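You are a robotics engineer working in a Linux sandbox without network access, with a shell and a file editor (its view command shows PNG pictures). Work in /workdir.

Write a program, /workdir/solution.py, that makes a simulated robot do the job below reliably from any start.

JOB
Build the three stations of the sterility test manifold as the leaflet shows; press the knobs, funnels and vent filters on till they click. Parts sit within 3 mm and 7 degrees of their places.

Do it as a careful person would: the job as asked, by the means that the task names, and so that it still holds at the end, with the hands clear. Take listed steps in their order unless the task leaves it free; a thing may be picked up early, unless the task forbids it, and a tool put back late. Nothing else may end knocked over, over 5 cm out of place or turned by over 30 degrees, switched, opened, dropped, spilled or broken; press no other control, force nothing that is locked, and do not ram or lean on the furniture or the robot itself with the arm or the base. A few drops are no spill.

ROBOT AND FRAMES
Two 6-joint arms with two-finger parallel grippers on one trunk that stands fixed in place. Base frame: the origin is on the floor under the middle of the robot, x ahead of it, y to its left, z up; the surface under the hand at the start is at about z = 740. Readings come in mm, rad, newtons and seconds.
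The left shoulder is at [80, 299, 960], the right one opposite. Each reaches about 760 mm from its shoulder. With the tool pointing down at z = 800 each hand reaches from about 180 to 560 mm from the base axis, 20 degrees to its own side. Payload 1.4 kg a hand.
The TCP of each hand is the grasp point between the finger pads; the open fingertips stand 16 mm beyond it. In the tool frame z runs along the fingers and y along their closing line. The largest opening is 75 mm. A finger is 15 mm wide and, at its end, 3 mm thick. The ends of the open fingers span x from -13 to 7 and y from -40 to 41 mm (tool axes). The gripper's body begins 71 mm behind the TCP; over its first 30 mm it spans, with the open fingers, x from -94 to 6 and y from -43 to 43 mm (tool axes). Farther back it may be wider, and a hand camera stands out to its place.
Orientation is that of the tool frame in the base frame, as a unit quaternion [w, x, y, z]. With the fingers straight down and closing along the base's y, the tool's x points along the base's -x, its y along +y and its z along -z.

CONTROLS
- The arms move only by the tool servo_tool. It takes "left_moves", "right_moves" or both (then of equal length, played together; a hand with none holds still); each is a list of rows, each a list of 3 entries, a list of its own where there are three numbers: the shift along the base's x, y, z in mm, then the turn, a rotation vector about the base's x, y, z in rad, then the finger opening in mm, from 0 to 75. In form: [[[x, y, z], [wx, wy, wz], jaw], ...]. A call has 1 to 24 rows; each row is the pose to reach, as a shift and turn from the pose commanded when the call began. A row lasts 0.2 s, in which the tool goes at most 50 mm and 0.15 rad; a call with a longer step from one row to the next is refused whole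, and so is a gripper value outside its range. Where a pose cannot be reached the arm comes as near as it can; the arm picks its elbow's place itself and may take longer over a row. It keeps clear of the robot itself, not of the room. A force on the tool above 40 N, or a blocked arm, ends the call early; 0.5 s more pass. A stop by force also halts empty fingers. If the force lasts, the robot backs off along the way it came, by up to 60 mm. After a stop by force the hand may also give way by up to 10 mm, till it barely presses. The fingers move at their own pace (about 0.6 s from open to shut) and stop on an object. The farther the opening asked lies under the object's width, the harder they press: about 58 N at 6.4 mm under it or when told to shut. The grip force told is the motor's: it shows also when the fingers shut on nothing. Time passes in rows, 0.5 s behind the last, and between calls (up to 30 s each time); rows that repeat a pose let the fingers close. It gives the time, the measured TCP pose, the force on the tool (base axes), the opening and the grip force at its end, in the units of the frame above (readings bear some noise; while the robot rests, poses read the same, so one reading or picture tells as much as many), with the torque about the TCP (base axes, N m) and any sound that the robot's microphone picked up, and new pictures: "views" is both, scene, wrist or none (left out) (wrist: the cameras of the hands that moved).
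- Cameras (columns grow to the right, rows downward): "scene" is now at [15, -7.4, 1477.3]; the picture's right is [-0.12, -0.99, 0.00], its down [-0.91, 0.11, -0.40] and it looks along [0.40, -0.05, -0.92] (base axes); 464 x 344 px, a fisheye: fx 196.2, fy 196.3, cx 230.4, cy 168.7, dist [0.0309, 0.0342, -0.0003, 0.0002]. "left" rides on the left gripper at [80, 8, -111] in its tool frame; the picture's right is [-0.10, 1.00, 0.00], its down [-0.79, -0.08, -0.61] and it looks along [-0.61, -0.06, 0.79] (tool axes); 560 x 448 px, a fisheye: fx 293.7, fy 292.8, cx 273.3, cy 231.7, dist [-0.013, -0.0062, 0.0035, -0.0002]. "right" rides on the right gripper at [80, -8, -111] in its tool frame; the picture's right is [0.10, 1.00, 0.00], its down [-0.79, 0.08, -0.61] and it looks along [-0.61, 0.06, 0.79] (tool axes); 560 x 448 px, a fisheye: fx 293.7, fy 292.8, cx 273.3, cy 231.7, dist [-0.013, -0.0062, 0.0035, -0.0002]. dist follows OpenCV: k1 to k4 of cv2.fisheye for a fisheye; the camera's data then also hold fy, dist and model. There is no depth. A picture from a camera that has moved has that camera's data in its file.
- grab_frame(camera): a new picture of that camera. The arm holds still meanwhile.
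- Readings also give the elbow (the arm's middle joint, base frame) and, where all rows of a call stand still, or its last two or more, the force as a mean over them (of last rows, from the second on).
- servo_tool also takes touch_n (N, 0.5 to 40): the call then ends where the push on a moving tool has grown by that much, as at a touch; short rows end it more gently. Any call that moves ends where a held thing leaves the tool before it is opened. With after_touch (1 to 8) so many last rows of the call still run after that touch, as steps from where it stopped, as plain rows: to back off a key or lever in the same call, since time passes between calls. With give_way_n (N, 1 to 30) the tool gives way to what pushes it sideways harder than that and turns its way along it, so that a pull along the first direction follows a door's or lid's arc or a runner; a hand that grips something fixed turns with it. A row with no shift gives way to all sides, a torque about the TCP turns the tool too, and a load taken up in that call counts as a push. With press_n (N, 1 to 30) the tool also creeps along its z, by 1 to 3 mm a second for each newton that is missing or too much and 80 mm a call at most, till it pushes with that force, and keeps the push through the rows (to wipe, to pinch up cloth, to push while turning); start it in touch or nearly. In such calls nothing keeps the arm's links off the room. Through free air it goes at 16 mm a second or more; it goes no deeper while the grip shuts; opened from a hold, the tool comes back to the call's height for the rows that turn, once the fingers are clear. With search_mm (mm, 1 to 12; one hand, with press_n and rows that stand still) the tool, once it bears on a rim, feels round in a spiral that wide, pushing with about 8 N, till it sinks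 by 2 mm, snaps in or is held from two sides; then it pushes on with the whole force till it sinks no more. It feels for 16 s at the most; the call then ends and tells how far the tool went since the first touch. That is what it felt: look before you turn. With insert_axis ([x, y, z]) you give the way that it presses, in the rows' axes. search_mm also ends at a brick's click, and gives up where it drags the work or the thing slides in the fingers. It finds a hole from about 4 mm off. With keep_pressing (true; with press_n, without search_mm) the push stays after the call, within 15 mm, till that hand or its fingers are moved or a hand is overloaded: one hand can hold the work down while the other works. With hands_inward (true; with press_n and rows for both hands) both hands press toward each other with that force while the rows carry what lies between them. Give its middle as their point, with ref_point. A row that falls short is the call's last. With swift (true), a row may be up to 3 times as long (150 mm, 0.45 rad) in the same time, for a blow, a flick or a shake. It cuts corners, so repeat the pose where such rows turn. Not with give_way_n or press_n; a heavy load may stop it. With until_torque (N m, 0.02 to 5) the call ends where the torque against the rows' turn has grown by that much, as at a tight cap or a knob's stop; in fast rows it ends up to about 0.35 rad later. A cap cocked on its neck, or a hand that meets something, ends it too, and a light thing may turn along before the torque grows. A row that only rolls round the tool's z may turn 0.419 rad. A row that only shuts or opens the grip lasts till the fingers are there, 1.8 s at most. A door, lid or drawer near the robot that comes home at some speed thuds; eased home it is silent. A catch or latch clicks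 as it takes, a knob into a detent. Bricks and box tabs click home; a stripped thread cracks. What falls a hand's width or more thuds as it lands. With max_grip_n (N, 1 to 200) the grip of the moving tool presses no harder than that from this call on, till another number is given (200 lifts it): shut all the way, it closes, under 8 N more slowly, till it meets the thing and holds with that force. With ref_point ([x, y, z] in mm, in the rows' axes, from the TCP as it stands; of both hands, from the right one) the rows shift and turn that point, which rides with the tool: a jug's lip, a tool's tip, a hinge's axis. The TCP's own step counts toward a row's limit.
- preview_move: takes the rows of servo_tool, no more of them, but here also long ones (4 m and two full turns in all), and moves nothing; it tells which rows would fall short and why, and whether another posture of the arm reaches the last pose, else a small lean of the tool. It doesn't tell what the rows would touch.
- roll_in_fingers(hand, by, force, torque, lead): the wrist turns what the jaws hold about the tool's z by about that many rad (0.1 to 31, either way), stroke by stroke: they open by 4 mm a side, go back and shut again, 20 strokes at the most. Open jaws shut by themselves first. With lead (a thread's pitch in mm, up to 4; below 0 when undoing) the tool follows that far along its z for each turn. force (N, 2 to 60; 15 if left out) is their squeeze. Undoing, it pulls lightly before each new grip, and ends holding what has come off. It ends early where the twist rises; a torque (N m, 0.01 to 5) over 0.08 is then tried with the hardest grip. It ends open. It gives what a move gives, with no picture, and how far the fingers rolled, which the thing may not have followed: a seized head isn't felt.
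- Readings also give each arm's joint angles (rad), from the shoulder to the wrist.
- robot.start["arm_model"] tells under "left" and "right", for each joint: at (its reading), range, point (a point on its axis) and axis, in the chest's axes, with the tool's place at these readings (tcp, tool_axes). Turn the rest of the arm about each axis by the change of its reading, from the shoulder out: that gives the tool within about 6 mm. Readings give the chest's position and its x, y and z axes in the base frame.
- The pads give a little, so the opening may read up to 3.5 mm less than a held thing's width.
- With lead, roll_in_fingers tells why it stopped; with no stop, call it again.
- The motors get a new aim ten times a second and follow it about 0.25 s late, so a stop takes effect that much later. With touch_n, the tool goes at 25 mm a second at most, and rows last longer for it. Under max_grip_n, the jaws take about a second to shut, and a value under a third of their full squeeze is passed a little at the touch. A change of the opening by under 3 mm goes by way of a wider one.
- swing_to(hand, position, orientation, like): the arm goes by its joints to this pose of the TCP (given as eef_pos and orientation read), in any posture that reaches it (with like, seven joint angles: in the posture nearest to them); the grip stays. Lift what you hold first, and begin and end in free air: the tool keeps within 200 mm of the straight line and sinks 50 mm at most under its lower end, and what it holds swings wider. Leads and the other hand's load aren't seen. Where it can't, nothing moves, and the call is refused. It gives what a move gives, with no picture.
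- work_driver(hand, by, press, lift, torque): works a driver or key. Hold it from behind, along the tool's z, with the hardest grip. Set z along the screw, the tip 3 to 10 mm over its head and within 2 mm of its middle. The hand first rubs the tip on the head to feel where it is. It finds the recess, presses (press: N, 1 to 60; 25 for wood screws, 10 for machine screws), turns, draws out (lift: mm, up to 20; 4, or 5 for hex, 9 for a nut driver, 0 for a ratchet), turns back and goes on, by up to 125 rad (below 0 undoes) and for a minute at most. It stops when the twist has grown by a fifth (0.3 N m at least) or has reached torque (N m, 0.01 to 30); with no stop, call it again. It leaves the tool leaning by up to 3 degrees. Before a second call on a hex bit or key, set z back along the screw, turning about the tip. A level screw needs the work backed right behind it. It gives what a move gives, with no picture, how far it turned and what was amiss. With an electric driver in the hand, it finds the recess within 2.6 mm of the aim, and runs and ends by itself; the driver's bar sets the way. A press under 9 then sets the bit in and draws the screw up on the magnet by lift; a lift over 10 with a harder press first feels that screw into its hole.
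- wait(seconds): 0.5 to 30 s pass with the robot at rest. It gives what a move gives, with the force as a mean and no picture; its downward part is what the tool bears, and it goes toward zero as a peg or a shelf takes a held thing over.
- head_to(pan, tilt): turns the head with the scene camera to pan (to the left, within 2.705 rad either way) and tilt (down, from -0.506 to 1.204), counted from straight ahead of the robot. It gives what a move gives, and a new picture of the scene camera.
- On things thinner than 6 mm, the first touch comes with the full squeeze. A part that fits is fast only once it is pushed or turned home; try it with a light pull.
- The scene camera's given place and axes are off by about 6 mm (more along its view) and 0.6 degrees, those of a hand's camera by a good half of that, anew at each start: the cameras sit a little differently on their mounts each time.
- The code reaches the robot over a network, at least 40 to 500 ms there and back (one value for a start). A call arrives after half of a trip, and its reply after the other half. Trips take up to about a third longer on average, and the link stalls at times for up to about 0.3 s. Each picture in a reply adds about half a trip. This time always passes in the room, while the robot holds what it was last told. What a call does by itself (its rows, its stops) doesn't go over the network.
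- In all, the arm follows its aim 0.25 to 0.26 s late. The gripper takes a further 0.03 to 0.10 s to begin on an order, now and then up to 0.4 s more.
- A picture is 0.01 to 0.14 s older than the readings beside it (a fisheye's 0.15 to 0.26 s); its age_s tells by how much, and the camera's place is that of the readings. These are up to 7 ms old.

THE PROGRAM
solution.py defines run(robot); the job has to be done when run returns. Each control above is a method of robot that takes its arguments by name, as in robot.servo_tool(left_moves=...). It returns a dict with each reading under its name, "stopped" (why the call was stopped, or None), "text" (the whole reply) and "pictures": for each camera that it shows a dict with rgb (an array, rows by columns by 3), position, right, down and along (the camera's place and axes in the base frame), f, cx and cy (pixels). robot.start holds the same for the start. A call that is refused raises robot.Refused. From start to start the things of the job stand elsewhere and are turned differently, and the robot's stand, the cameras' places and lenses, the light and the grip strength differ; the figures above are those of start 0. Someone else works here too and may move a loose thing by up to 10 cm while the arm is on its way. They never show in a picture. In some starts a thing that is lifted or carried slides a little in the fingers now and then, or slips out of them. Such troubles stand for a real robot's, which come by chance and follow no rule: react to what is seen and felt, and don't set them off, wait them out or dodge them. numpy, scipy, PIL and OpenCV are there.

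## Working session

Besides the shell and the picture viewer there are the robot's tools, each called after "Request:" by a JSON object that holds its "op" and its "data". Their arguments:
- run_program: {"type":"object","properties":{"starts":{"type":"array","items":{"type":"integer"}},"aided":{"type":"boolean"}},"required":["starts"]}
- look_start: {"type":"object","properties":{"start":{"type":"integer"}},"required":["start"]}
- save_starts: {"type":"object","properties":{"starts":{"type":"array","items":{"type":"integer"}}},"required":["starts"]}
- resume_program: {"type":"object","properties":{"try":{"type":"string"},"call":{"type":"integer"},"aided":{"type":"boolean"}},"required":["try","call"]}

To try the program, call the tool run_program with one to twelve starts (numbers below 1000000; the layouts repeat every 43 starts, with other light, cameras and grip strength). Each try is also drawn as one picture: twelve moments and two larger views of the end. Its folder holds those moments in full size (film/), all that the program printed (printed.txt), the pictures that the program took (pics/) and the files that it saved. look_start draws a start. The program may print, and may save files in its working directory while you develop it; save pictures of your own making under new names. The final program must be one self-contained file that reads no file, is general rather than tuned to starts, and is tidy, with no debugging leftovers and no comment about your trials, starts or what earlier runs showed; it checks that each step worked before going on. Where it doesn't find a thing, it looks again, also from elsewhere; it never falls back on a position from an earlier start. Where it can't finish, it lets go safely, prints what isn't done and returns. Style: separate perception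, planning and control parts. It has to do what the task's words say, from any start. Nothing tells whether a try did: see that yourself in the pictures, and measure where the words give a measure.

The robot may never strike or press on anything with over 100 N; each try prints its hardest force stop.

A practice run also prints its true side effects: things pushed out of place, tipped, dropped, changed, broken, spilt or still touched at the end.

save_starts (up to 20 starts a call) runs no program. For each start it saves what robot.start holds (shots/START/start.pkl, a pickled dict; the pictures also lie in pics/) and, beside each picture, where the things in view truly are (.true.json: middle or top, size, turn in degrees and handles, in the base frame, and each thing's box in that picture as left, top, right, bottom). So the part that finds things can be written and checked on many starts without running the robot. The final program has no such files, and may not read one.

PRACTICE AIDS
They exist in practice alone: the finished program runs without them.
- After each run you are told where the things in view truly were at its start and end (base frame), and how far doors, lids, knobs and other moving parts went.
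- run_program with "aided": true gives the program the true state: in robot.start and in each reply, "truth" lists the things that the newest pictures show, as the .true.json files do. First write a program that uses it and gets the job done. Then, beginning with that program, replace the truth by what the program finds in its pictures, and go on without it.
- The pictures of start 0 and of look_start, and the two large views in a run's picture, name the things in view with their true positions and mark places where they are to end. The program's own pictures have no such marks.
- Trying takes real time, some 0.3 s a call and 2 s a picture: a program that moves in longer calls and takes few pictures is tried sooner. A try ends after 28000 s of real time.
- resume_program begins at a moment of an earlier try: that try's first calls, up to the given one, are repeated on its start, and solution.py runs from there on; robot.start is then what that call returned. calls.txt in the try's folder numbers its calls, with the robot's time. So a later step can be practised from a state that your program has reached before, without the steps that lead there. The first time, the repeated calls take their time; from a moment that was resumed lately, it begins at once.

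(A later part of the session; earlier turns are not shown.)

```bash
cd /workdir/dev; cat src/d_*.py src/e_*.py src/f_*.py
```

```text
# ======================================================================================
# Planning: the arms' kinematics
# ======================================================================================

DOWN = np.diag([-1.0, 1.0, -1.0])


def facing(heading, lean):
    """The tool's orientation with the fingers leaning from straight down toward a heading."""
    return rot(heading * UP) @ rot([0, -lean, 0]) @ DOWN


class Arm:
    """One arm as its motors read it, with the small errors by which the true hand differs from that.

    There is an error twist before each joint, one of the tool, and a last one for the play of the moment.
    """

    LINKS = np.array([(60, 300, 960), (20, 0, 0), (0, 0, 264), (-60, 0, 245), (0, 0, 74), (0, 0, 0),
                      (44, 0, 166.3), (0, 0, 0)])
    LOW = np.array([-2.58, -1.536, 0.45, -1.536, 0.035, -2.059])
    HIGH = np.array([2.58, 2.059, 3.054, 1.536, 3.107, 2.059])
    ZERO = np.array([0, 0, 0, 0, np.pi / 2, 0])
    ERROR_SIZES = np.array([(6.5, 6.5, 6.5, 0.45, 0.45, 0.3), (0.5, 0.5, 0.5, 0.15, 0.5, 0.15),
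                            (0.5, 0.5, 1.5, 0.15, 0.35, 0.15), (0.5, 0.5, 1.5, 0.15, 2.6, 0.15),
                            (0.5, 0.5, 1.3, 1.3, 0.15, 0.15), (0.5, 0.5, 0.5, 0.15, 0.15, 1.9),
                            (1.0, 1.0, 1.0, 0.25, 0.25, 0.25), (0.9, 0.9, 0.9, 0.15, 0.15, 0.15)]
                           ) * [1, 1, 1, DEG, DEG, DEG]

    def __init__(self, name):
        self.name, self.side = name, SIDE[name]
        side = self.side
        self.links = self.LINKS * [1, side, 1]
        self.axes = np.array([(0, 0, -side), (0, 1, 0), (0, 1, 0), (0, 1, 0), (-side, 0, 0), (0, 0, -side)])
        self.errors = np.zeros((8, 6))
        along = unit([-0.609, -0.06 * side, 0.791])
        down = unit(np.cross(along, [-0.098 * side, 0.995, 0]))
        self.camera = pose(np.c_[np.cross(down, along), down, along], [80.4, 8.2 * side, -111.1])

    def frames(self, joints):
        """The frames in which the six joints turn, and the tool frame."""
        frame, found = pose(), []
        turns = np.vstack([self.axes * (joints - self.ZERO)[:, None], np.zeros((2, 3))])
        for link, error, turn in zip(self.links, self.errors, turns):
            found.append(frame @ pose(rot(error[3:]), link + error[:3]))
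            frame = found[-1] @ pose(rot(turn))
        return found

    def as_read(self, joints):
        """The tool poses of an error-free arm for any number of joint readings."""
        frame = pose()
        for link, axis, angle in zip(self.links, self.axes, np.moveaxis(joints - self.ZERO, -1, 0)[..., None, None]):
            cross = np.pad(np.cross(np.eye(3), axis), (0, 1))
            frame = frame @ (pose(None, link) + np.sin(angle) * cross + (1 - np.cos(angle)) * cross @ cross)
        return frame @ pose(None, self.links[6])

    def tool(self, joints):
        return self.frames(joints)[-1]

    def error_slopes(self, joints, point):
        """The twist of the hand about a point for a change of each error."""
        columns = []
        for frame in self.frames(joints):
            axes = frame[:3, :3].T
            columns += [np.c_[axes, 0 * axes], np.c_[np.cross(axes, point - frame[:3, 3]), axes]]
        return np.vstack(columns).T

    def jacobian(self, joints, point):
        return np.einsum("ijk,jk->ij", self.error_slopes(joints, point).reshape(6, 8, 6)[:, :6, 3:], self.axes)

    def solve_as_read(self, poses):
        """The joint angles of an error-free arm for any number of tool poses."""
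        x, z = poses[..., :3, 0], poses[..., :3, 2]
        wrist = poses[..., :3, 3] - 44 * x - 166.3 * z - self.links[0]
        out = unit(wrist * [1, 1, 0])
        across = np.cross(UP, out)
        pitch = np.arctan2((z * out).sum(-1), z[..., 2]) % (2 * np.pi)
        swing = np.arcsin((z * across).sum(-1).clip(-1, 1))
        far, high = norm(wrist[..., :2]) - 74 * np.sin(pitch) - 20, wrist[..., 2] - 74 * np.cos(pitch)
        upper, fore = 264.0, np.hypot(245, 60)
        bend = np.arccos(((far ** 2 + high ** 2 - upper ** 2 - fore ** 2) / (2 * upper * fore)).clip(-1, 1))
        shoulder = np.arctan2(far, high) - np.arctan2(fore * np.sin(bend), upper + fore * np.cos(bend))
        elbow = bend + np.arctan2(60, 245)
        roll = np.arctan2((x * across).sum(-1), (poses[..., :3, 1] * across).sum(-1))
        return np.stack([-self.side * np.arctan2(out[..., 1], out[..., 0]), shoulder, elbow, pitch - shoulder - elbow,
                         np.pi / 2 + self.side * swing, -self.side * roll], -1)

    def solve_roughly(self, poses):
        """The joint readings for any number of true tool poses, allowing for the largest errors only."""
        foot = pose(None, self.links[0]) @ inv(self.frames(self.ZERO)[0])
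        return self.solve_as_read(foot @ poses) - np.r_[0, (self.errors[1:6, 3:] * self.axes[1:]).sum(1)]

    def solve(self, goal):
        """The joint readings that bring the true tool to a pose, or as near as the joints allow."""
        joints, weights = self.within_limits(self.solve_roughly(goal)), np.repeat([1, 150], 3)
        for _ in range(3):
            now = self.tool(joints)
            joints = self.advance(joints, self.jacobian(joints, now[:3, 3]) * weights[:, None], twist_between(now, goal) * weights)
        return joints

    def advance(self, joints, slopes, change):
        """The joints after a step that makes a change; the others make up for one that meets its limit."""
        wanted = joints + np.linalg.lstsq(slopes, change, rcond=None)[0]
        allowed = self.within_limits(wanted.clip(joints - 0.2, joints + 0.2))
        rest = np.linalg.lstsq(slopes * (allowed == wanted), change - slopes @ (allowed - joints), rcond=None)[0]
        return self.within_limits(allowed + rest.clip(-0.2, 0.2))

    def within_limits(self, joints):
        return np.clip(joints, self.LOW + 0.005, self.HIGH - 0.005)

    def leeway(self, joints):
        return np.minimum(joints - self.LOW, self.HIGH - joints).min(-1)
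# ======================================================================================
# Perception: finding things
# ======================================================================================

GLARE = 0.4  # share of its darkness that a glossy black face keeps when it is seen head-on


def sweep(view, body, about, reach, width):
    """Shifts a body on its level to where its outline best meets the picture's edges, and says how well."""
    outline = Outline(view, body)
    if len(outline) < 20:
        return 0.0
    every, steps = len(outline) // 90 + 1, np.arange(-reach, reach + 1, width, dtype=np.float32)
    shifts = np.stack(np.meshgrid(steps, steps), -1).reshape(-1, 1, 2)
    pixels = outline.pixels[::every].astype(np.float32) + shifts
    marks = view.ridge_values(pixels, outline.normals[::every], width).mean(1)
    body.pose = shifted(body.pose, view.on_level(view.project(about) + shifts[marks.argmax(), 0], about[2]) - about)
    return marks.max()


def locate(view, shape, xs, ys, yaws):
    """The best fit of a large thing that stands on the table, searched from a coarse grid of poses."""
    bodies = [Body(shape, pose(rot(yaw * DEG * UP), (x, y, TABLE))) for x, y, yaw in itertools.product(xs, ys, yaws)]
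    bodies.sort(key=lambda body: -sweep(view, body, body.place, 14, 1))
    fits = [Fit(body, spread((8, 8, 3), (0, 0, 3 * DEG)), [view], [body]).refine((1.2, 0.8)) for body in bodies[:30]]
    return max(fits, key=lambda fit: fit.score)


def find_cloths(view, beyond):
    """The green and teal heaps at the back of the table, each as a prism."""
    red, green, blue = view.hues()
    mask = cv2.morphologyEx(((green - red > 0.13) & (blue - green < 0.1)).astype(np.uint8), cv2.MORPH_OPEN, np.ones((5, 5)))
    cloths = []
    for contour in cv2.findContours(mask, cv2.RETR_EXTERNAL, cv2.CHAIN_APPROX_SIMPLE)[0]:
        rim = view.on_level(cv2.approxPolyDP(cv2.convexHull(contour), 1, True)[:, 0], TABLE + 15)
        middle = rim.mean(0)
        if cv2.contourArea(contour) > 250 and beyond < middle[0] < beyond + 450:
            normals = unit(np.cross(np.roll(rim, 1, 0) - rim, UP))
            faces = np.c_[normals, (normals * (rim - middle)).sum(1)]
            cloths.append(Body(Shape(hulls=[[*faces * np.sign(faces[:, 3:]), (0, 0, 1, 115)]]), pose(None, middle)))
    return cloths


def tints(view):
    """For each kind, a map that is over 1 where a pixel has a colour that the kind may have."""
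    if view.tints is None:
        red, green, blue = view.hues()
        view.tints = {BASE: (blue - green) / 0.27, MEMBRANE: np.minimum((green - red) / 0.12, (green - blue) / 0.1),
                      VENT: (red - blue) / 0.28 * (red > green), FUNNEL: green + 2.2,
                      KNOB: green / -0.4 * (np.abs(blue - red) < 0.3),
                      LID: np.float32(2) * ((np.abs(blue - red) < 0.2) & (green - red < 0.12) & (green > -0.8))}
    return view.tints


def coloured(view, part, radius=0.9, rise=0.0, least=1.0):
    """The share of a circle round a part's axis that has the part's colour; sizes count in the part's radius."""
    a, kind = np.arange(0, 6.28, 0.2), part.kind
    circle = apply(part.pose, kind.radius * np.c_[radius * np.cos(a), radius * np.sin(a), rise + 0 * a] + kind.middle * UP)
    columns, rows = np.round(view.project(circle[view.sees(circle)])).astype(int).T
    if kind is KNOB and abs(part.axis @ unit(view.eye - part.centre)) > 0.8:
        least *= GLARE
    return (tints(view)[kind][rows, columns] > least).mean() if len(rows) else 0.0


def likeness(view, part):
    """How well the colours suit a part, from 0 to 1. Membranes and vent filters are pale on top only."""
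    suits = min(1, coloured(view, part) / part.kind.share)
    toward = part.axis @ unit(view.eye - part.centre)
    if part.kind in (MEMBRANE, VENT) and abs(toward) > 0.35:
        suits *= 1 - 0.35 * abs(coloured(view, part, 0.52, 0.33 * np.sign(toward), 2.0) - (toward < 0))
    return suits


def resting(kind, axis, spot):
    """A part with its axis along a direction that rests on a level surface with its centre over a spot."""
    _, _, z0, z1, outer, _ = kind.shape.tubes.T
    lowest = (np.minimum(z0 * axis[2], z1 * axis[2]) - outer * norm(axis[:2])).min()
    return Part(kind, pose(turn_onto(UP, axis), spot - kind.middle * axis * [1, 1, 0] - lowest * UP))


def directions(tilts, step=30):
    """Unit vectors all round at each tilt from upright; the angles are in degrees."""
    return [rot(heading * UP) @ rot([0, tilt * DEG, 0]) @ UP for tilt in tilts
            for heading in np.linspace(0, 2 * np.pi, int(360 / step * np.sin(tilt * DEG) + 1.01), endpoint=False)]


def suspects(view, kind, tilts, world):
    """Rough poses at which one picture may show a part of a kind, each with a mark."""
    tile, found, things = 28, [], world.things()
    pixels = np.array(list(itertools.product(*(range(tile // 2, size, tile) for size in view.rgb.shape[1::-1]))))
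    points = view.on_level(pixels, TABLE + kind.middle)
    share = cv2.blur((tints(view)[kind] > 1).astype(np.float32), (tile + 8,) * 2)[pixels[:, 1], pixels[:, 0]]
    points = points[(share > 0.03) & (norm(points - view.eye) < 450) & world.on_table(points)
                    & view.sees(points, world.scenery, -15)]
    spots = [world.floor(point) for point in points]
    spots += [seat.place + height * UP for seat in world.free_seats(kind) for height in (0, kind.depth)]
    for spot in spots:
        parts = [resting(kind, axis, spot) for axis in directions(tilts)]
        marks = [sweep(view, part, part.centre, tile // 2 + 2, 2) for part in parts]
        found += [(marks[k], parts[k]) for k in {0, *np.argsort(marks)[-2:]}
                  if marks[k] > 0.12 and coloured(view, parts[k]) > kind.share and stands_free(parts[k], things)]
    return found


def stands_free(part, things):
    return all(thing.distance(part.centre) > 0.15 * part.kind.radius for thing in things)


def examine(part, views, things):
    """Fits a part to the views that show it and returns how well it fits and how much speaks for it."""
    things = [thing for thing in things if thing.distance(part.centre) < 150]
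    near = [view for view in views if len(Outline(view, part, things)) > 30]
    near = sorted(near, key=lambda view: norm(view.eye - part.centre))[:5]
    Fit(part, wobble((5, 5, 4), 10 * DEG, part), near, [part], things).refine((3.0, 2.0, 1.2))
    scores, weights = [], []
    for view in near:
        twin = Part(part.kind, part.pose)
        fit = Fit(twin, wobble(1.2, 1 * DEG, twin), [view], [twin], things).refine((1.2, 0.8))
        scores.append(fit.score * likeness(view, twin))
        weights.append(fit.count * min(1, 250 / norm(view.eye - part.centre)) ** 2)
    score = np.dot(scores, weights) / (sum(weights) + 1e-9)
    return score, (score - 0.25) * np.sqrt(sum(weights)) * (1.1 if part.tilt < 60 * DEG else 1)


def find_parts(views, kind, tilts, world, hints=()):
    """The parts of a kind that the views show besides the known things, the surest first."""
    rough, things, found = list(hints), world.things(), []
    marked = [each for view in views for each in suspects(view, kind, tilts, world)]
    for _, part in sorted(marked, key=lambda each: -each[0]):
        alike = [other for other in rough if norm(other.centre - part.centre) < 0.5 * kind.radius + 5]
        if len(alike) < 5 and len(rough) < 40 and all(angle_between(other.axis, part.axis) > 0.5 for other in alike):
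            rough.append(part)
    judged = [(*examine(part, views, things), part) for part in rough]
    for score, evidence, part in sorted(judged, key=lambda each: -each[1]):
        part.score, part.evidence = score, evidence  #D
        if score > 0.4 and (evidence > 2 or part in hints) and stands_free(part, things) and all(
                norm(part.centre - other.centre) > 1.5 * kind.radius for other in found):
            found.append(part)
    DEV["judged"] = judged  #D
    note("found", kind.name, [f"{p.centre.round()} t{p.tilt / DEG:.0f} s{p.score:.2f} e{p.evidence:.1f}" for p in found[:4]])  #D
    return found


def refit(view, part, things, shift, tilt):
    """Fits a part that may have shifted and tilted by so much to a close view."""
    fit = Fit(part, wobble(shift, tilt, part), [view], [part], things).search()
    note(f"  refit {part.kind.name} pic {view.number} score {fit.score:.2f} like {likeness(view, part):.2f} n {fit.count} tilt {part.tilt / DEG:.1f}", part.place, tw(twist_between(fit.prior, part.pose)))  #D
    return fit


def fit_camera(view, opening):
    """Finds how a hand's camera sits from where it sees the fingers, and says whether it saw them."""
    arm, screens = view.arm, view.screens
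    view.pose, view.screens = arm.camera, []
    fit = Fit(view, spread(3, 0.3 * DEG), [view], [Body(gripper_shapes(arm.side, opening)[0], pose())]).search()
    note("fingers", arm.name, round(fit.score, 2), tw(twist_between(fit.prior, view.pose)))  #D
    if fit.score > 0.55:
        arm.camera = view.pose
    view.pose, view.screens = arm.tool(view.joints) @ arm.camera, screens
    return fit.score > 0.55


def fit_held(view, kind, grip, slip, things):
    """Fits a held part that may have slid between the pads by so much."""
    tool = view.pose @ inv(view.arm.camera)
    part, lever = Part(kind, tool @ grip), np.eye(6)
    lever[:3, 3:] = np.cross(np.eye(3), -kind.hold * part.axis).T
    axes = lever @ np.kron(np.eye(2), tool[:3, :3])
    covariance = axes @ spread((slip, 0.4, slip), np.array([0.5 + slip / 4, 2.5 * slip, 0.7]) * DEG) @ axes.T
    fit = Fit(part, covariance, [view], [part], things).search()
    note(f"  held pic {view.number} score {fit.score:.2f} n {fit.count} in tool", tw(np.kron(np.eye(2), tool[:3, :3]).T @ twist_between(fit.prior, part.pose)))  #D
    return fit
# ======================================================================================
# Perception: what stands where
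# ======================================================================================


class World:
    """Where the things are, with a Kalman filter over the arms' errors and the landmarks' places."""

    def __init__(self, arms):
        self.arms = arms
        self.landmarks = [Body(shape, pose()) for shape in (MANIFOLD, *BOARDS.values())]
        self.manifold, *self.boards = self.landmarks
        self.scenery, self.loose, self.mounted, self.stale = [], [], [], True
        sizes = np.r_[Arm.ERROR_SIZES.ravel(), Arm.ERROR_SIZES.ravel()]
        self.covariance = np.diag(np.r_[sizes, np.zeros(9)] ** 2)
        self.drift = np.diag(np.r_[0.03 * sizes, [0.3, 0.3, 0.1 * DEG] * 3] ** 2)

    def seated(self, kind, station):
        return Part(kind, self.manifold.pose @ pose(None, (station, *kind.seat)), station)

    def free_seats(self, kind):
        return [self.seated(kind, station) for station in STATIONS if (kind, station) not in self.mounted
                and (kind not in SITS_ON or (SITS_ON[kind], station) in self.mounted)]

    def next_kind(self):
        return next((kind for kind in KINDS if self.free_seats(kind)), None)

    def built(self):
        return [self.manifold] + [self.seated(*seat) for seat in self.mounted]

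    def things(self):
        return self.built() + self.boards + self.scenery + self.loose

    def on_table(self, points, margin=0.0):
        local = points - (self.boards[0].place + self.boards[1].place) / 2
        return (np.abs(local[..., 0] - 90) < 310 - margin) & (np.abs(local[..., 1]) < 600 - margin)

    def floor(self, point):
        """The spot on the table, a board or the manifold's block that lies under a point."""
        tops = [body.shape.hulls[0][5, 3] for body in self.landmarks if body.distance(np.r_[point[:2], TABLE + 3]) < 0]
        return np.r_[point[:2], TABLE + max(tops, default=0)]

    def columns(self, owner):
        """Where the errors of an arm or the place of a landmark lie in the filter's state."""
        if owner in self.arms:
            return 48 * self.arms.index(owner) + np.arange(48)
        return 96 + 3 * self.landmarks.index(owner) + np.arange(3)

    def put(self, landmark, at):
        """Takes a rough new pose for a landmark and forgets its old one."""
        columns = self.columns(landmark)
        landmark.pose = pose(rot(np.arctan2(at[1, 0], at[0, 0]) * UP), (*at[:2, 3], TABLE))
        self.covariance[columns] = self.covariance[:, columns] = 0
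        self.covariance[columns, columns] = np.array([8, 8, 1.5 * DEG]) ** 2

    def take_overview(self, view, least):
        """Finds the large things in a picture of the scene camera and says whether all fit at least so well."""
        fits = [locate(view, assembly_shape(self.mounted), range(250, 700, 100), range(-200, 201, 100), range(0, 360, 5))]
        fits += [locate(view, BOARDS[name], range(300, 700, 100), (side * 230, side * 330), range(-12, 13, 3))
                 for name, side in SIDE.items()]
        fits.append(locate(view, LEAFLET, range(500, 900, 80), range(-160, 161, 80), range(-21, 22, 3)))
        note("overview", [(round(fit.score, 2), fit.free.place) for fit in fits])  #D
        if min(fit.score for fit in fits) < least:
            return False
        for landmark, fit in zip(self.landmarks, fits):
            self.put(landmark, fit.free.pose)
        self.scenery = [fits[-1].free, *find_cloths(view, self.boards[0].place[0] + 220)]
        return True

    def take_survey(self, views, any_tilt):
        """Registers the hands' views of the table and finds the loose parts in them anew."""
        before, self.loose, self.stale = self.loose, [], False
        for view in 2 * sorted(views, key=lambda view: -len(Outline(view, self.manifold))):
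            self.register(view, self.landmarks)
        leaflet = self.scenery[0]
        leaflet.pose[2, 3] = TABLE
        Fit(leaflet, spread((8, 8, 0), (0, 0, 2 * DEG)), views, [leaflet], self.built()).refine((6, 4, 2.5, 1.5))
        searches = [(BASE, BASE.rests), (MEMBRANE, MEMBRANE.rests), (VENT, VENT.rests), (FUNNEL, (0,)), (LID, (0,)),
                    (KNOB, KNOB.rests), (FUNNEL, FUNNEL.rests), (LID, LID.rests)]
        for kind, tilts in searches + [(kind, (22, 60, 120)) for kind in KINDS if any_tilt]:
            if self.lacking(kind):
                hints = [part for part in before if part.kind is kind and part not in self.loose]
                self.loose += find_parts(views, kind, tilts, self, hints)[:self.lacking(kind)]

    def lacking(self, kind):
        return len(STATIONS) - sum(part.kind is kind for part in self.built()[1:] + self.loose)

    def due(self):
        """The loose parts that may be mounted next; one that lies on the manifold comes first."""
        parts = [part for part in self.loose if part.kind is self.next_kind()]
        return [part for part in parts if self.floor(part.centre)[2] > TABLE + 20][:1] or parts

    def review(self, view, target):
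        """Fits a target and the loose parts round it anew to a close view, and looks for those that are gone."""
        self.register(view, self.landmarks)
        for part in [part for part in self.loose if norm(part.centre - target.centre) < 120]:
            others = [other for other in self.built() + self.loose if other is not part]
            if part is not target and view.sees(apply(part.pose, part.shape.points), others).mean() < 0.85:
                continue
            score = refit(view, part, self.things(), (5, 5, 3), 7 * DEG).score
            mark = score * likeness(view, part)
            if mark < 0.36 or (part is target and (mark < 0.48 or part.tilt > 20 * DEG)):
                self.loose.remove(part)
                found = [each for each in find_parts([view], part.kind, part.kind.rests, self, [part])
                         if norm(each.centre - part.centre) < 130] + [part] * int(score > 0.55)
                self.loose += found[:1]
                self.stale |= not found

    def sighted(self, view, kind, station):
        """A part as it sits once mounted, going by where the view shows the part under it."""
        seat = self.seated(kind, station)
        if kind in SITS_ON:
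            built = self.built()
            support = built[1 + self.mounted.index((SITS_ON[kind], station))]
            fit = refit(view, support, built, (1.2, 1.2, 0.6), 0.6 * DEG)
            seat.pose = support.pose @ inv(fit.prior) @ seat.pose
        return seat

    def inspect(self, view, kind, station, slack):
        """The part that a view shows at a seat, if any, and whether it sits home to within a slack."""
        self.register(view, [self.manifold])
        seat = self.sighted(view, kind, station)
        part = Part(kind, seat.pose)
        others = [thing for thing, place in zip(self.built(), [None, *self.mounted]) if place != (kind, station)]
        if refit(view, part, others, 2, 3 * DEG).score * likeness(view, part) < 0.38:
            return None, False
        off, tilt = part.centre - seat.centre, angle_between(part.axis, seat.axis)
        return part, norm(off[:2]) < slack and off[2] + kind.radius * tilt < slack and tilt < 6 * DEG

    def register(self, view, landmarks):
        """Fits a hand's view to landmarks, learns from the result, and returns those that it found."""
        play = self.columns(view.arm)[-6:]
        self.covariance += self.drift
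        self.covariance[play] = self.covariance[:, play] = view.arm.errors[-1] = 0
        self.covariance[play, play] = Arm.ERROR_SIZES[-1] ** 2
        view.pose = view.arm.tool(view.joints) @ view.arm.camera
        return [landmark for landmark in landmarks if self.match(view, landmark)]

    def match(self, view, landmark):
        arm, place = view.arm, self.columns(landmark)
        slopes = np.zeros((6, len(self.covariance)))
        slopes[:, self.columns(arm)] = arm.error_slopes(view.joints, view.eye)
        slopes[:, place] = -np.c_[np.eye(6)[:, :2], np.r_[np.cross(UP, view.eye - landmark.place), UP]]
        built, firm = self.built(), [landmark]
        if landmark is self.manifold:
            firm += [part for part in built[1:] if part.kind in (KNOB, BASE, FUNNEL)]
        fit = Fit(view, slopes @ self.covariance @ slopes.T, [view], firm, built + self.loose)
        if norm(landmark.place - view.eye) > 480 or sum(map(len, fit.outlines())) < 0.12 * len(landmark.shape.points):
            return False
        fit.search()
        note(f"register {shape_name(landmark.shape)} pic {view.number} score {fit.score:.2f} n {fit.count} surprise {fit.surprise():.1f}", tw(twist_between(fit.prior, view.pose)))  #D
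        if fit.score < (0.37 if fit.surprise() < 12 else 0.42) or fit.surprise() > 40:
            view.pose = fit.prior
            return False
        gain = self.covariance @ slopes.T @ np.linalg.inv(fit.prior_covariance)
        change = gain @ twist_between(fit.prior, view.pose)
        self.covariance -= gain @ (fit.prior_covariance - fit.covariance) @ gain.T
        seen_from = inv(landmark.pose) @ view.pose
        for each in self.arms:
            each.errors += change[self.columns(each)].reshape(8, 6)
        for each in self.landmarks:
            each.pose = nudged(each.pose, np.insert(change[self.columns(each)], 2, [0, 0, 0]))
        view.pose = landmark.pose @ seen_from
        arm.errors[-1] += twist_between(pose(), inv(arm.tool(view.joints)) @ view.pose @ inv(arm.camera))
        return True
```

```bash
cd /workdir/dev; cat src/g_*.py
```

```text
# ======================================================================================
# Planning: grasps and paths
# ======================================================================================

LEANS = np.arange(-180, 180, 7.5) * DEG
TURNS = np.array([pose(rot(angle * UP)) for angle in np.arange(0, 360, 8) * DEG])
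APPROACH = 45.0
# The mast, the shoulders and the beam that bears them, with the distance that the robot keeps from itself.
ROBOT = Body(Shape(tubes=[(0, 0, 0, 1600, 70, 0), (60, 300, 800, 1020, 76, 0), (60, -300, 800, 1020, 76, 0)],
                   hulls=[[*box_hull((-400, -465, 783), (167, 465, 867)), (0.707, 0, 0.707, 724), (0.707, 0, -0.707, -442.5)]]),
             pose())
TABLETOP = Body(Shape(hulls=[[(0, 0, 1, TABLE)]]), pose())


def hand_balls(opening):
    """Balls (x, y, z, radius) in the tool frame that fill the fingers, the gripper and its camera."""
    balls = [(x, y, -93, 23) for x in (-72, -44, -16) for y in (-22, 22)]
    balls += [(-44, 0, -130, 38), (-44, 0, -175, 45), (-44, 0, -240, 45)]
    balls += [(x, 0, -122, 10) for x in (10, 28, 46, 64)] + [(87, y, -120, 13.5) for y in (-9, 9)]
    balls += [(-93, y, -70, 4) for y in (-39, -13, 13, 39)]
    balls += [(x, side * (opening / 2 + 16), z, 8) for x, z in ((-85, -61), (-64, -61), (-1, -61), (-1, -49)) for side in (-1, 1)]
    for z, radius, back, count in ((14.4, 1.6, -6, 3), (8, 1.8, -10, 4), (0, 2.5, -15, 4), (-12, 3.6, -21, 4),
                                   (-25, 6, -27, 3), (-41, 9, -35, 3), (-59, 12, -45, 3)):
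        balls += [(x, side * (opening / 2 + radius), z, radius)
                  for x in np.linspace(back, 6.3 - radius, count) for side in (-1, 1)]
    return np.array(balls)


def load_balls(kind, grip):
    """Balls in the tool frame that fill a held part."""
    balls = []
    for _, _, z0, z1, outer, _ in kind.shape.tubes:
        radius = min(outer, (z1 - z0) / 2, 8)
        balls += [(*apply(grip, ((outer - radius) * np.cos(a), (outer - radius) * np.sin(a), z)), radius)
                  for a in np.arange(0, 6.2, 20 / outer) for z in {z0 + radius, z1 - radius}]
    return np.array(balls)


def clearance(poses, balls, obstacles):
    """For each tool pose, how far the balls stay from the obstacles, up to 30 mm."""
    centres = poses[:, None, :3, 3] + balls[:, :3] @ poses[:, :3, :3].transpose(0, 2, 1)
    gaps = np.full(len(poses), 30.0)
    extent = norm(balls[:, :3]) + balls[:, 3]
    for body in obstacles:
        away = body.distance(poses[:, :3, 3])
        for group in (extent < 45, (extent >= 45) & (extent < 110), extent >= 110):
            near = np.flatnonzero(away - extent[group].max(initial=-np.inf) < gaps)
            if len(near):
                gap = body.distance(centres[np.ix_(near, group)]) - balls[group, 3]
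                gaps[near] = np.minimum(gaps[near], gap.min(1))
    return gaps


def opening_for(kind):
    return 2 * kind.radius + 13


def grasp(kind, lean, short=0.0):
    """The tool's pose in a part's frame, with the fingers leaning from the part's axis and pinching short of it."""
    height = kind.middle + (kind.hold - kind.middle) * np.clip(2 * np.cos(lean), -1, 1) * (0.6 if short else 1)
    return pose(facing(0, lean), (-short * np.sign(lean), 0, height)) @ pose(None, (1 - 3 * np.sin(2 * lean), 0, -11))


def backed_off(poses, distance):
    """Tool poses drawn back upward in the plane between the fingers."""
    closing, moved = poses[..., :3, 1], poses.copy()
    moved[..., :3, 3] += distance * unit(UP - closing[..., 2:] * closing)
    return moved


def rate_poses(arm, poses, opening, obstacles, raised=0.0):
    """A cost for taking or leaving a part with the tool at each pose; infinite where it cannot be done."""
    shape, poses = poses.shape[:-2], poses.reshape(-1, 4, 4)
    joints = arm.solve_roughly(poses)
    leeway = np.minimum(arm.leeway(joints), arm.leeway(arm.solve_roughly(backed_off(poses, APPROACH))))
    slant = np.arccos(np.clip(-poses[:, 2, 2], -1, 1))
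    costs = (3 * np.exp(-np.maximum(leeway, 0) / 0.15) + 0.25 * joints[:, 5] ** 2 + (slant / (40 * DEG)) ** 4
             + 3 * poses[:, 2, 1] ** 2)
    costs[(leeway < 0.05) | (slant > 70 * DEG)] = np.inf
    balls = hand_balls(opening)
    body = balls[:, 2] < -65
    for group, distance, weight in ((~body, raised, 1.5), (~body, raised + 8, 5), (body, 0, 10), (..., APPROACH, 2)):
        alive = np.flatnonzero(costs < np.inf)
        if len(alive):
            gaps = clearance(backed_off(poses[alive], distance), balls[group], obstacles)
            costs[alive] += np.where(gaps < 0.5, np.inf, weight * np.exp(-np.maximum(gaps, 0) / 5))
    return costs.reshape(shape)


def poses_around(part, grasps):
    """The tool poses for each grasp, turned to every side round the part's axis."""
    return pose(turn_onto(UP, part.axis), part.place) @ TURNS @ np.array(grasps)[:, None]


def find_path(arm, start, end, balls, obstacles):
    """Joint waypoints from start to end that rise as far as it takes to stay clear."""
    def raised(joints, height):
        tool = shifted(arm.as_read(joints), max(0, height - arm.as_read(joints)[2, 3]) * UP)
        inward = unit((arm.links[0] - tool[:3, 3]) * [1, 1, 0])
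        tries = arm.solve_as_read(np.array([shifted(tool, pull * inward) for pull in (0, 15, 30, 60, 90, 130, -30, -60)]))
        return next((each for each in tries if arm.leeway(each) > 0.004), joints)

    best, lowest = (-np.inf, None), min(arm.as_read(joints)[2, 3] for joints in (start, end))
    if norm((arm.as_read(end) - arm.as_read(start))[:2, 3]) > 120:
        lowest = max(lowest, TABLE + 85 + (balls[:, 2] + balls[:, 3]).max())
    midway = arm.solve_as_read(pose(facing(0, 15 * DEG), arm.links[0] + (380, 0, 0)))
    midway[0] = (start[0] + end[0]) / 2
    for detour, rise in itertools.product(([], [midway]), (0, 30, 60, 90, 120, 160, 200)):
        way = np.array([start, raised(start, lowest + rise), *detour, raised(end, lowest + rise), end])
        steps = np.vstack([np.linspace(a, b, int(np.abs(b - a).max() / 0.04) + 2) for a, b in zip(way, way[1:])])
        poses = np.array([arm.tool(joints) for joints in steps])
        gaps = clearance(poses, balls, obstacles)
        gone = np.r_[0, np.cumsum(norm(np.diff(poses[:, :3, 3], axis=0)))]
        wanted = np.minimum(22, np.minimum(gaps[0] + 0.1 * gone, gaps[-1] + 0.1 * (gone[-1] - gone)) - 3)
        spare = (gaps - wanted).min()
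        if spare >= 0:
            return way
        if spare > best[0] + 1:
            best = (spare, way)
    note("no clear path", best[0])  #D
    return best[1]


@dataclass
class Choice:
    """A way to take a part, or to leave the held one as that part stands: the arm and the tool's pose."""
    cost: float = np.inf
    arm: Arm = None
    part: Part = None
    tool: np.ndarray = None


def cheapest(choices):
    return min([Choice(), *choices], key=lambda choice: choice.cost)


class Planner:
    """Chooses how to get parts to their seats, by way of stops on the table where one grasp will not do."""

    REGRIP = 4.0
    STOPS = np.array([(290, 0), (500, 0), (300, 200), (300, -200), (420, 420), (420, -420)])

    def __init__(self, world):
        self.world, self.dice = world, np.random.default_rng(0)
        self.vary(0)

    def vary(self, amount):
        """Favours grasps and shifts lookouts at random, so that what failed is not tried again and again."""
        self.whims = self.dice.uniform(0, amount, (len(self.world.arms), len(LEANS)))
        self.sidestep = self.dice.uniform(-1, 1, 3) * min(amount, 2) * [20, 20, 5]

    def obstacles(self, without=None):
        return [TABLETOP] + [body for body in self.world.things() if body is not without]

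    def lookout(self, arm, x, y, z, heading, lean):
        """The joint angles for the nearest free pose to one from which to look, or None."""
        wanted = pose(facing(arm.side * heading * DEG, lean * DEG), (x, arm.side * y, z) + self.sidestep)
        shifts = sorted(itertools.product((0, -30, -60, -90, -130, -170, 40), (0, 50 * arm.side), (0, 30, 60)), key=norm)
        poses = np.array([shifted(wanted, shift) for shift in shifts])
        free = (arm.leeway(arm.solve_roughly(poses)) > 0.02) & (clearance(poses, hand_balls(75), self.obstacles()) >= 28)
        return arm.solve(poses[free.argmax()]) if free.any() else None

    def best_sides(self, arm, part, grasps, without=None, near=None, raised=0.0):
        """For each grasp, the cost and the tool pose of the best side from which to come at a part."""
        poses = poses_around(part, grasps)
        costs = rate_poses(arm, poses, opening_for(part.kind), self.obstacles(without), raised)
        if near is not None:
            costs += 2 * np.minimum(norm(arm.solve_roughly(backed_off(poses, APPROACH)) - near), 1)
        return costs.min(1), poses[np.arange(len(grasps)), costs.argmin(1)]

    def stops(self, kind, without):
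        """The ways in which a part can be laid on the bare table."""
        spots = np.array(list(itertools.product(range(220, 620, 15), range(-480, 481, 15), [TABLE])))
        room = np.min([body.distance(spots + 3 * UP) for body in self.obstacles(without)], axis=0) - kind.radius
        crowding = np.where((room > 15) & self.world.on_table(spots, 50), 300 * np.exp(-room.clip(0) / 25), 1e4)
        chosen = {(crowding + norm(spots[:, :2] - stop)).argmin() for stop in self.STOPS}
        axes = directions([tilt for tilt in kind.rests if tilt <= 90], 45)
        return [resting(kind, axis, spots[k]) for k in chosen if crowding[k] < 1e4 for axis in axes]

    def prospects(self, kind, stops, without):
        """The cost that is left for a part held by each arm in each grasp, and for one that lies at each stop."""
        grasps = [grasp(kind, lean) for lean in LEANS]
        costs = np.array([[self.best_sides(arm, part, grasps, without)[0] for arm in self.world.arms]
                          for part in stops + self.world.free_seats(kind)])
        at_stops, left = costs[:len(stops)], np.zeros(0)
        onward = 1.5 * costs[len(stops):].min(0) + 0.5 * ((LEANS - 15 * DEG) / (30 * DEG)).clip(-2, 2) ** 2
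        for _ in range(3 if stops else 0):
            left = self.REGRIP + (at_stops + onward).min((1, 2))
            onward = np.minimum(onward, (at_stops + left[:, None, None]).min(0))
        return onward, left

    def picking(self, parts, arms, near=None):
        """The best way to take one of the parts; one at the edge of reach is pinched short."""
        kind, without = parts[0].kind, parts[0] if len(parts) == 1 else None
        takes, reach = [], 5 + kind.radius / 4
        for short, extra in itertools.product((0, reach / 2, reach), (0, -2.5 * DEG, 2.5 * DEG)):
            grasps = [grasp(kind, lean + extra, short) for lean in LEANS]
            for arm, part in itertools.product(arms, parts):
                costs, poses = self.best_sides(arm, part, grasps, part, near)
                takes.append((arm, part, costs + 3 * (short / reach) ** 2, poses))
            least = min(costs.min() for _, _, costs, _ in takes)
            if least < 4:
                break

        def best(stops):
            onward, choices = self.prospects(kind, stops, without)[0] + self.whims, []
            for arm, part, costs, poses in takes:
                total = costs + onward[self.world.arms.index(arm)]
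                choices.append(Choice(total.min(), arm, part, poses[total.argmin()]))
            return cheapest(choices)

        direct = best([])
        return direct if direct.cost <= least + self.REGRIP + 2 else best(self.stops(kind, without))

    def placing(self, arm, grip, ends, raised):
        """The best way to leave a held part at one of the ends, which come with the cost that is left there."""
        sides = [self.best_sides(arm, end, [inv(grip)], raised=raised) for end, _ in ends]
        return cheapest(Choice(costs[0] * (1 if end.station is None else 1.5) + left, arm, end, poses[0])
                        for (end, left), (costs, poses) in zip(ends, sides))

    def delivery(self, arm, kind, grip, to_seat):
        """The best way to bring a held part to a seat or else to a stop, if need be with the fingers landing first."""
        direct = self.placing(arm, grip, [(seat, 0) for seat in self.world.free_seats(kind) if to_seat], 5)
        if direct.cost < self.REGRIP + 3:
            return direct
        stops = self.stops(kind, None)
        ends = list(zip(stops, np.minimum(self.prospects(kind, stops, None)[1], 100) + 1))
        choice = cheapest([direct, self.placing(arm, grip, ends, 2)])
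        return choice if choice.cost < np.inf else self.placing(arm, grip, ends, 20)
```

```bash
cd /workdir/dev; cat src/h_*.py
```

```text
# ======================================================================================
# Control: one hand
# ======================================================================================


class Setback(Exception):
    """A step did not work out."""


def descent(arm, place, height):
    """Where a way down onto a place passes a height. It slants a little, so that the shoulder never turns back."""
    return height * (UP + 0.2 * unit(np.cross(arm.side * UP, place - arm.links[0])))


class Hand:
    """Moves one arm by joint waypoints. The joints are springs with friction, so it pushes by aiming beyond."""

    STIFFNESS = np.array([80, 80, 80, 10, 10, 10]) * 1000.0
    FRICTION = np.array([2.5, 7.0, 3.0, 1.5, 3.5, 3.0]) / 1000
    LEAD = 2.7  # by which the aim runs ahead of a hand that sinks slowly

    def __init__(self, robot, name):
        self.robot, self.name, self.arm = robot, name, Arm(name)
        self.held, self.grip, self.clicks = None, None, 0
        self.calibrated = self.creeping = self.aim_lost = False
        self.read(robot.start)
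        self.aim, self.jaw = self.joints.copy(), 75.0

    @property
    def tool(self):
        return self.arm.tool(self.joints)

    @property
    def load(self):
        """Where the lower end of the held part is."""
        return (self.tool @ self.grip)[:3, 3]

    def read(self, reply):
        joints = np.delete(reply[f"{self.name}_joint angles"], 2)
        finer = self.arm.solve_as_read(pose(self.arm.as_read(joints)[:3, :3], reply[f"{self.name}_eef_pos"]))
        self.joints = finer if np.abs(finer - joints).max() < 0.02 else joints
        self.width, sounds = reply[f"{self.name}_grip_width"], str(reply.get("heard"))
        self.clicks += sounds.count("snap") + sounds.count("click") - sounds.count("pop")

    def look(self):
        view = View(self.robot.grab_frame(camera=self.name)["pictures"][self.name])
        view.arm, view.joints, view.pose = self.arm, self.joints, self.tool @ self.arm.camera
        view.screens = [Body(gripper_shapes(self.arm.side, self.width)[1], inv(self.arm.camera))]
        if self.held:
            view.screens.append(Body(self.held.shape, inv(self.arm.camera) @ self.grip))
        keep_view(view, self)  #D
        return view

    def holds(self, kind):
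        return -5 < self.width - 2 * kind.radius < 2

    def send(self, aims):
        """Plays joint aims as rows."""
        self.creeping = False
        while aims:
            start, rows, last = self.arm.as_read(self.aim), [], np.zeros(6)
            for aim in aims[:24]:
                twist = twist_between(start, self.arm.as_read(aim))
                if rows and norm(twist[3:] - last[3:]) > 0.148:
                    break
                rows.append([twist[:3].tolist(), twist[3:].tolist(), float(self.jaw)])
                last = twist
            reply = self.robot.servo_tool(**{f"{self.name}_moves": rows})
            dump("move", self.name, self.joints, self.aim, aims[:len(rows)], sys._getframe(2).f_code.co_name)  #D
            self.read(reply)
            dump("moved", self.joints)  #D
            self.aim, aims = aims[len(rows) - 1], aims[len(rows):]
            if reply["stopped"] or any("out of reach" in key for key in reply):
                self.read(self.robot.wait(seconds=0.5))
                self.aim, self.aim_lost = self.joints.copy(), True
                raise Setback(f"the {self.name} arm stopped: {reply['stopped'] or 'out of reach'}")

    def follow(self, waypoints, speed=1.0):
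        """Goes through joint waypoints, easing in and out; speed is a share of the top speed."""
        way = np.array([self.aim, *map(self.arm.within_limits, waypoints)])
        way = np.vstack([np.linspace(a, b, int(np.abs(b - a).max() / 0.1) + 2) for a, b in zip(way, way[1:])])
        poses = [self.arm.as_read(joints) for joints in way]
        twists = np.array([twist_between(a, b) for a, b in zip(poses, poses[1:])])
        gone = np.r_[0, np.cumsum(np.maximum(norm(twists[:, :3]) / 46, norm(twists[:, 3:]) / 0.13) + 1e-9)]
        share = np.linspace(0, 1, int(1.5 * gone[-1] / speed) + 2)[1:]
        share -= 0.5 * np.sin(2 * np.pi * share) / (2 * np.pi)
        aims = np.array([np.interp(share * gone[-1], gone, column) for column in way.T]).T
        self.send([*aims, aims[-1]])

    def find_aim(self):
        """Learns in free air where the motors aim after a stop: midway between where they come to rest from both sides."""
        rests = []
        for sway in (3, -3, 3, -3):
            self.follow([self.aim + sway * self.FRICTION * [1, 1, 1, -1, 1, 1], self.aim], 0.2)
            rests.append(self.joints)
        note("  AIM FOUND", (np.mean(rests, axis=0) - self.aim) * 1000)  #D
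        self.aim, self.aim_lost = np.mean(rests, axis=0), False

    def slide(self, goal, speed=0.4):
        """Takes the true tool straight to a pose."""
        start, twist = self.tool, twist_between(self.tool, goal)
        way = [self.arm.solve(nudged(start, share * twist)) for share in np.linspace(0, 1, int(norm(twist[:3]) / 8) + 2)[1:]]
        self.follow([end + self.FRICTION * np.tanh((end - self.joints) / 0.002) for end in way], speed)

    def lead(self, point):
        """How far the aim lies beyond where a point of the hand has got to."""
        return self.arm.jacobian(self.joints, point)[:3] @ (self.aim - self.joints)

    def creep(self, point, places, speed=0.15):
        """Takes a point of the hand down through places that lie on in the way it was going.

        The last two joints keep still and the aim keeps most of its lead, so that friction and play cancel out.
        """
        local, joints, way = apply(inv(self.tool), point), self.joints, []
        excess = (self.lead(point) + descent(self.arm, point, self.LEAD)) * [0.3, 0.3, 0 if self.creeping else 0.67]
        for start, end in zip([point, *places], places):
            for place in np.linspace(start, end, int(norm(end - start) / 6) + 2)[1:] - excess:
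                for _ in range(2):
                    now = apply(self.arm.tool(joints), local)
                    slopes = np.vstack([self.arm.jacobian(joints, now)[:3] * [1, 1, 1, 1, 0, 0], (0, 150, 150, 150, 0, 0)])
                    joints = self.arm.advance(joints, slopes, np.r_[place - now, slopes[3] @ (self.joints - joints)])
                way.append(self.aim + joints - self.joints)
        self.follow(way, speed)
        self.creeping = True

    def sink(self, point, places):
        """Creeps down from place to place, each stretch making up for what the last one missed, till it is blocked."""
        local = apply(inv(self.tool), point)
        for place in places:
            point = apply(self.tool, local)
            if point[2] > place[2] + 0.8 and not (self.creeping and self.lead(point)[2] < -4 * self.LEAD):
                self.creep(point, [place])

    def press(self, point, force):
        """Pushes down with a force at a point of the hand."""
        push = -force * self.arm.jacobian(self.joints, point)[2] / self.STIFFNESS
        with suppress(Setback):
            self.follow([self.joints + push * min(1, 0.14 / np.abs(push).max())], 0.4)

    def set_jaw(self, opening):
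        self.jaw = opening
        self.send([self.aim] * 2)
```

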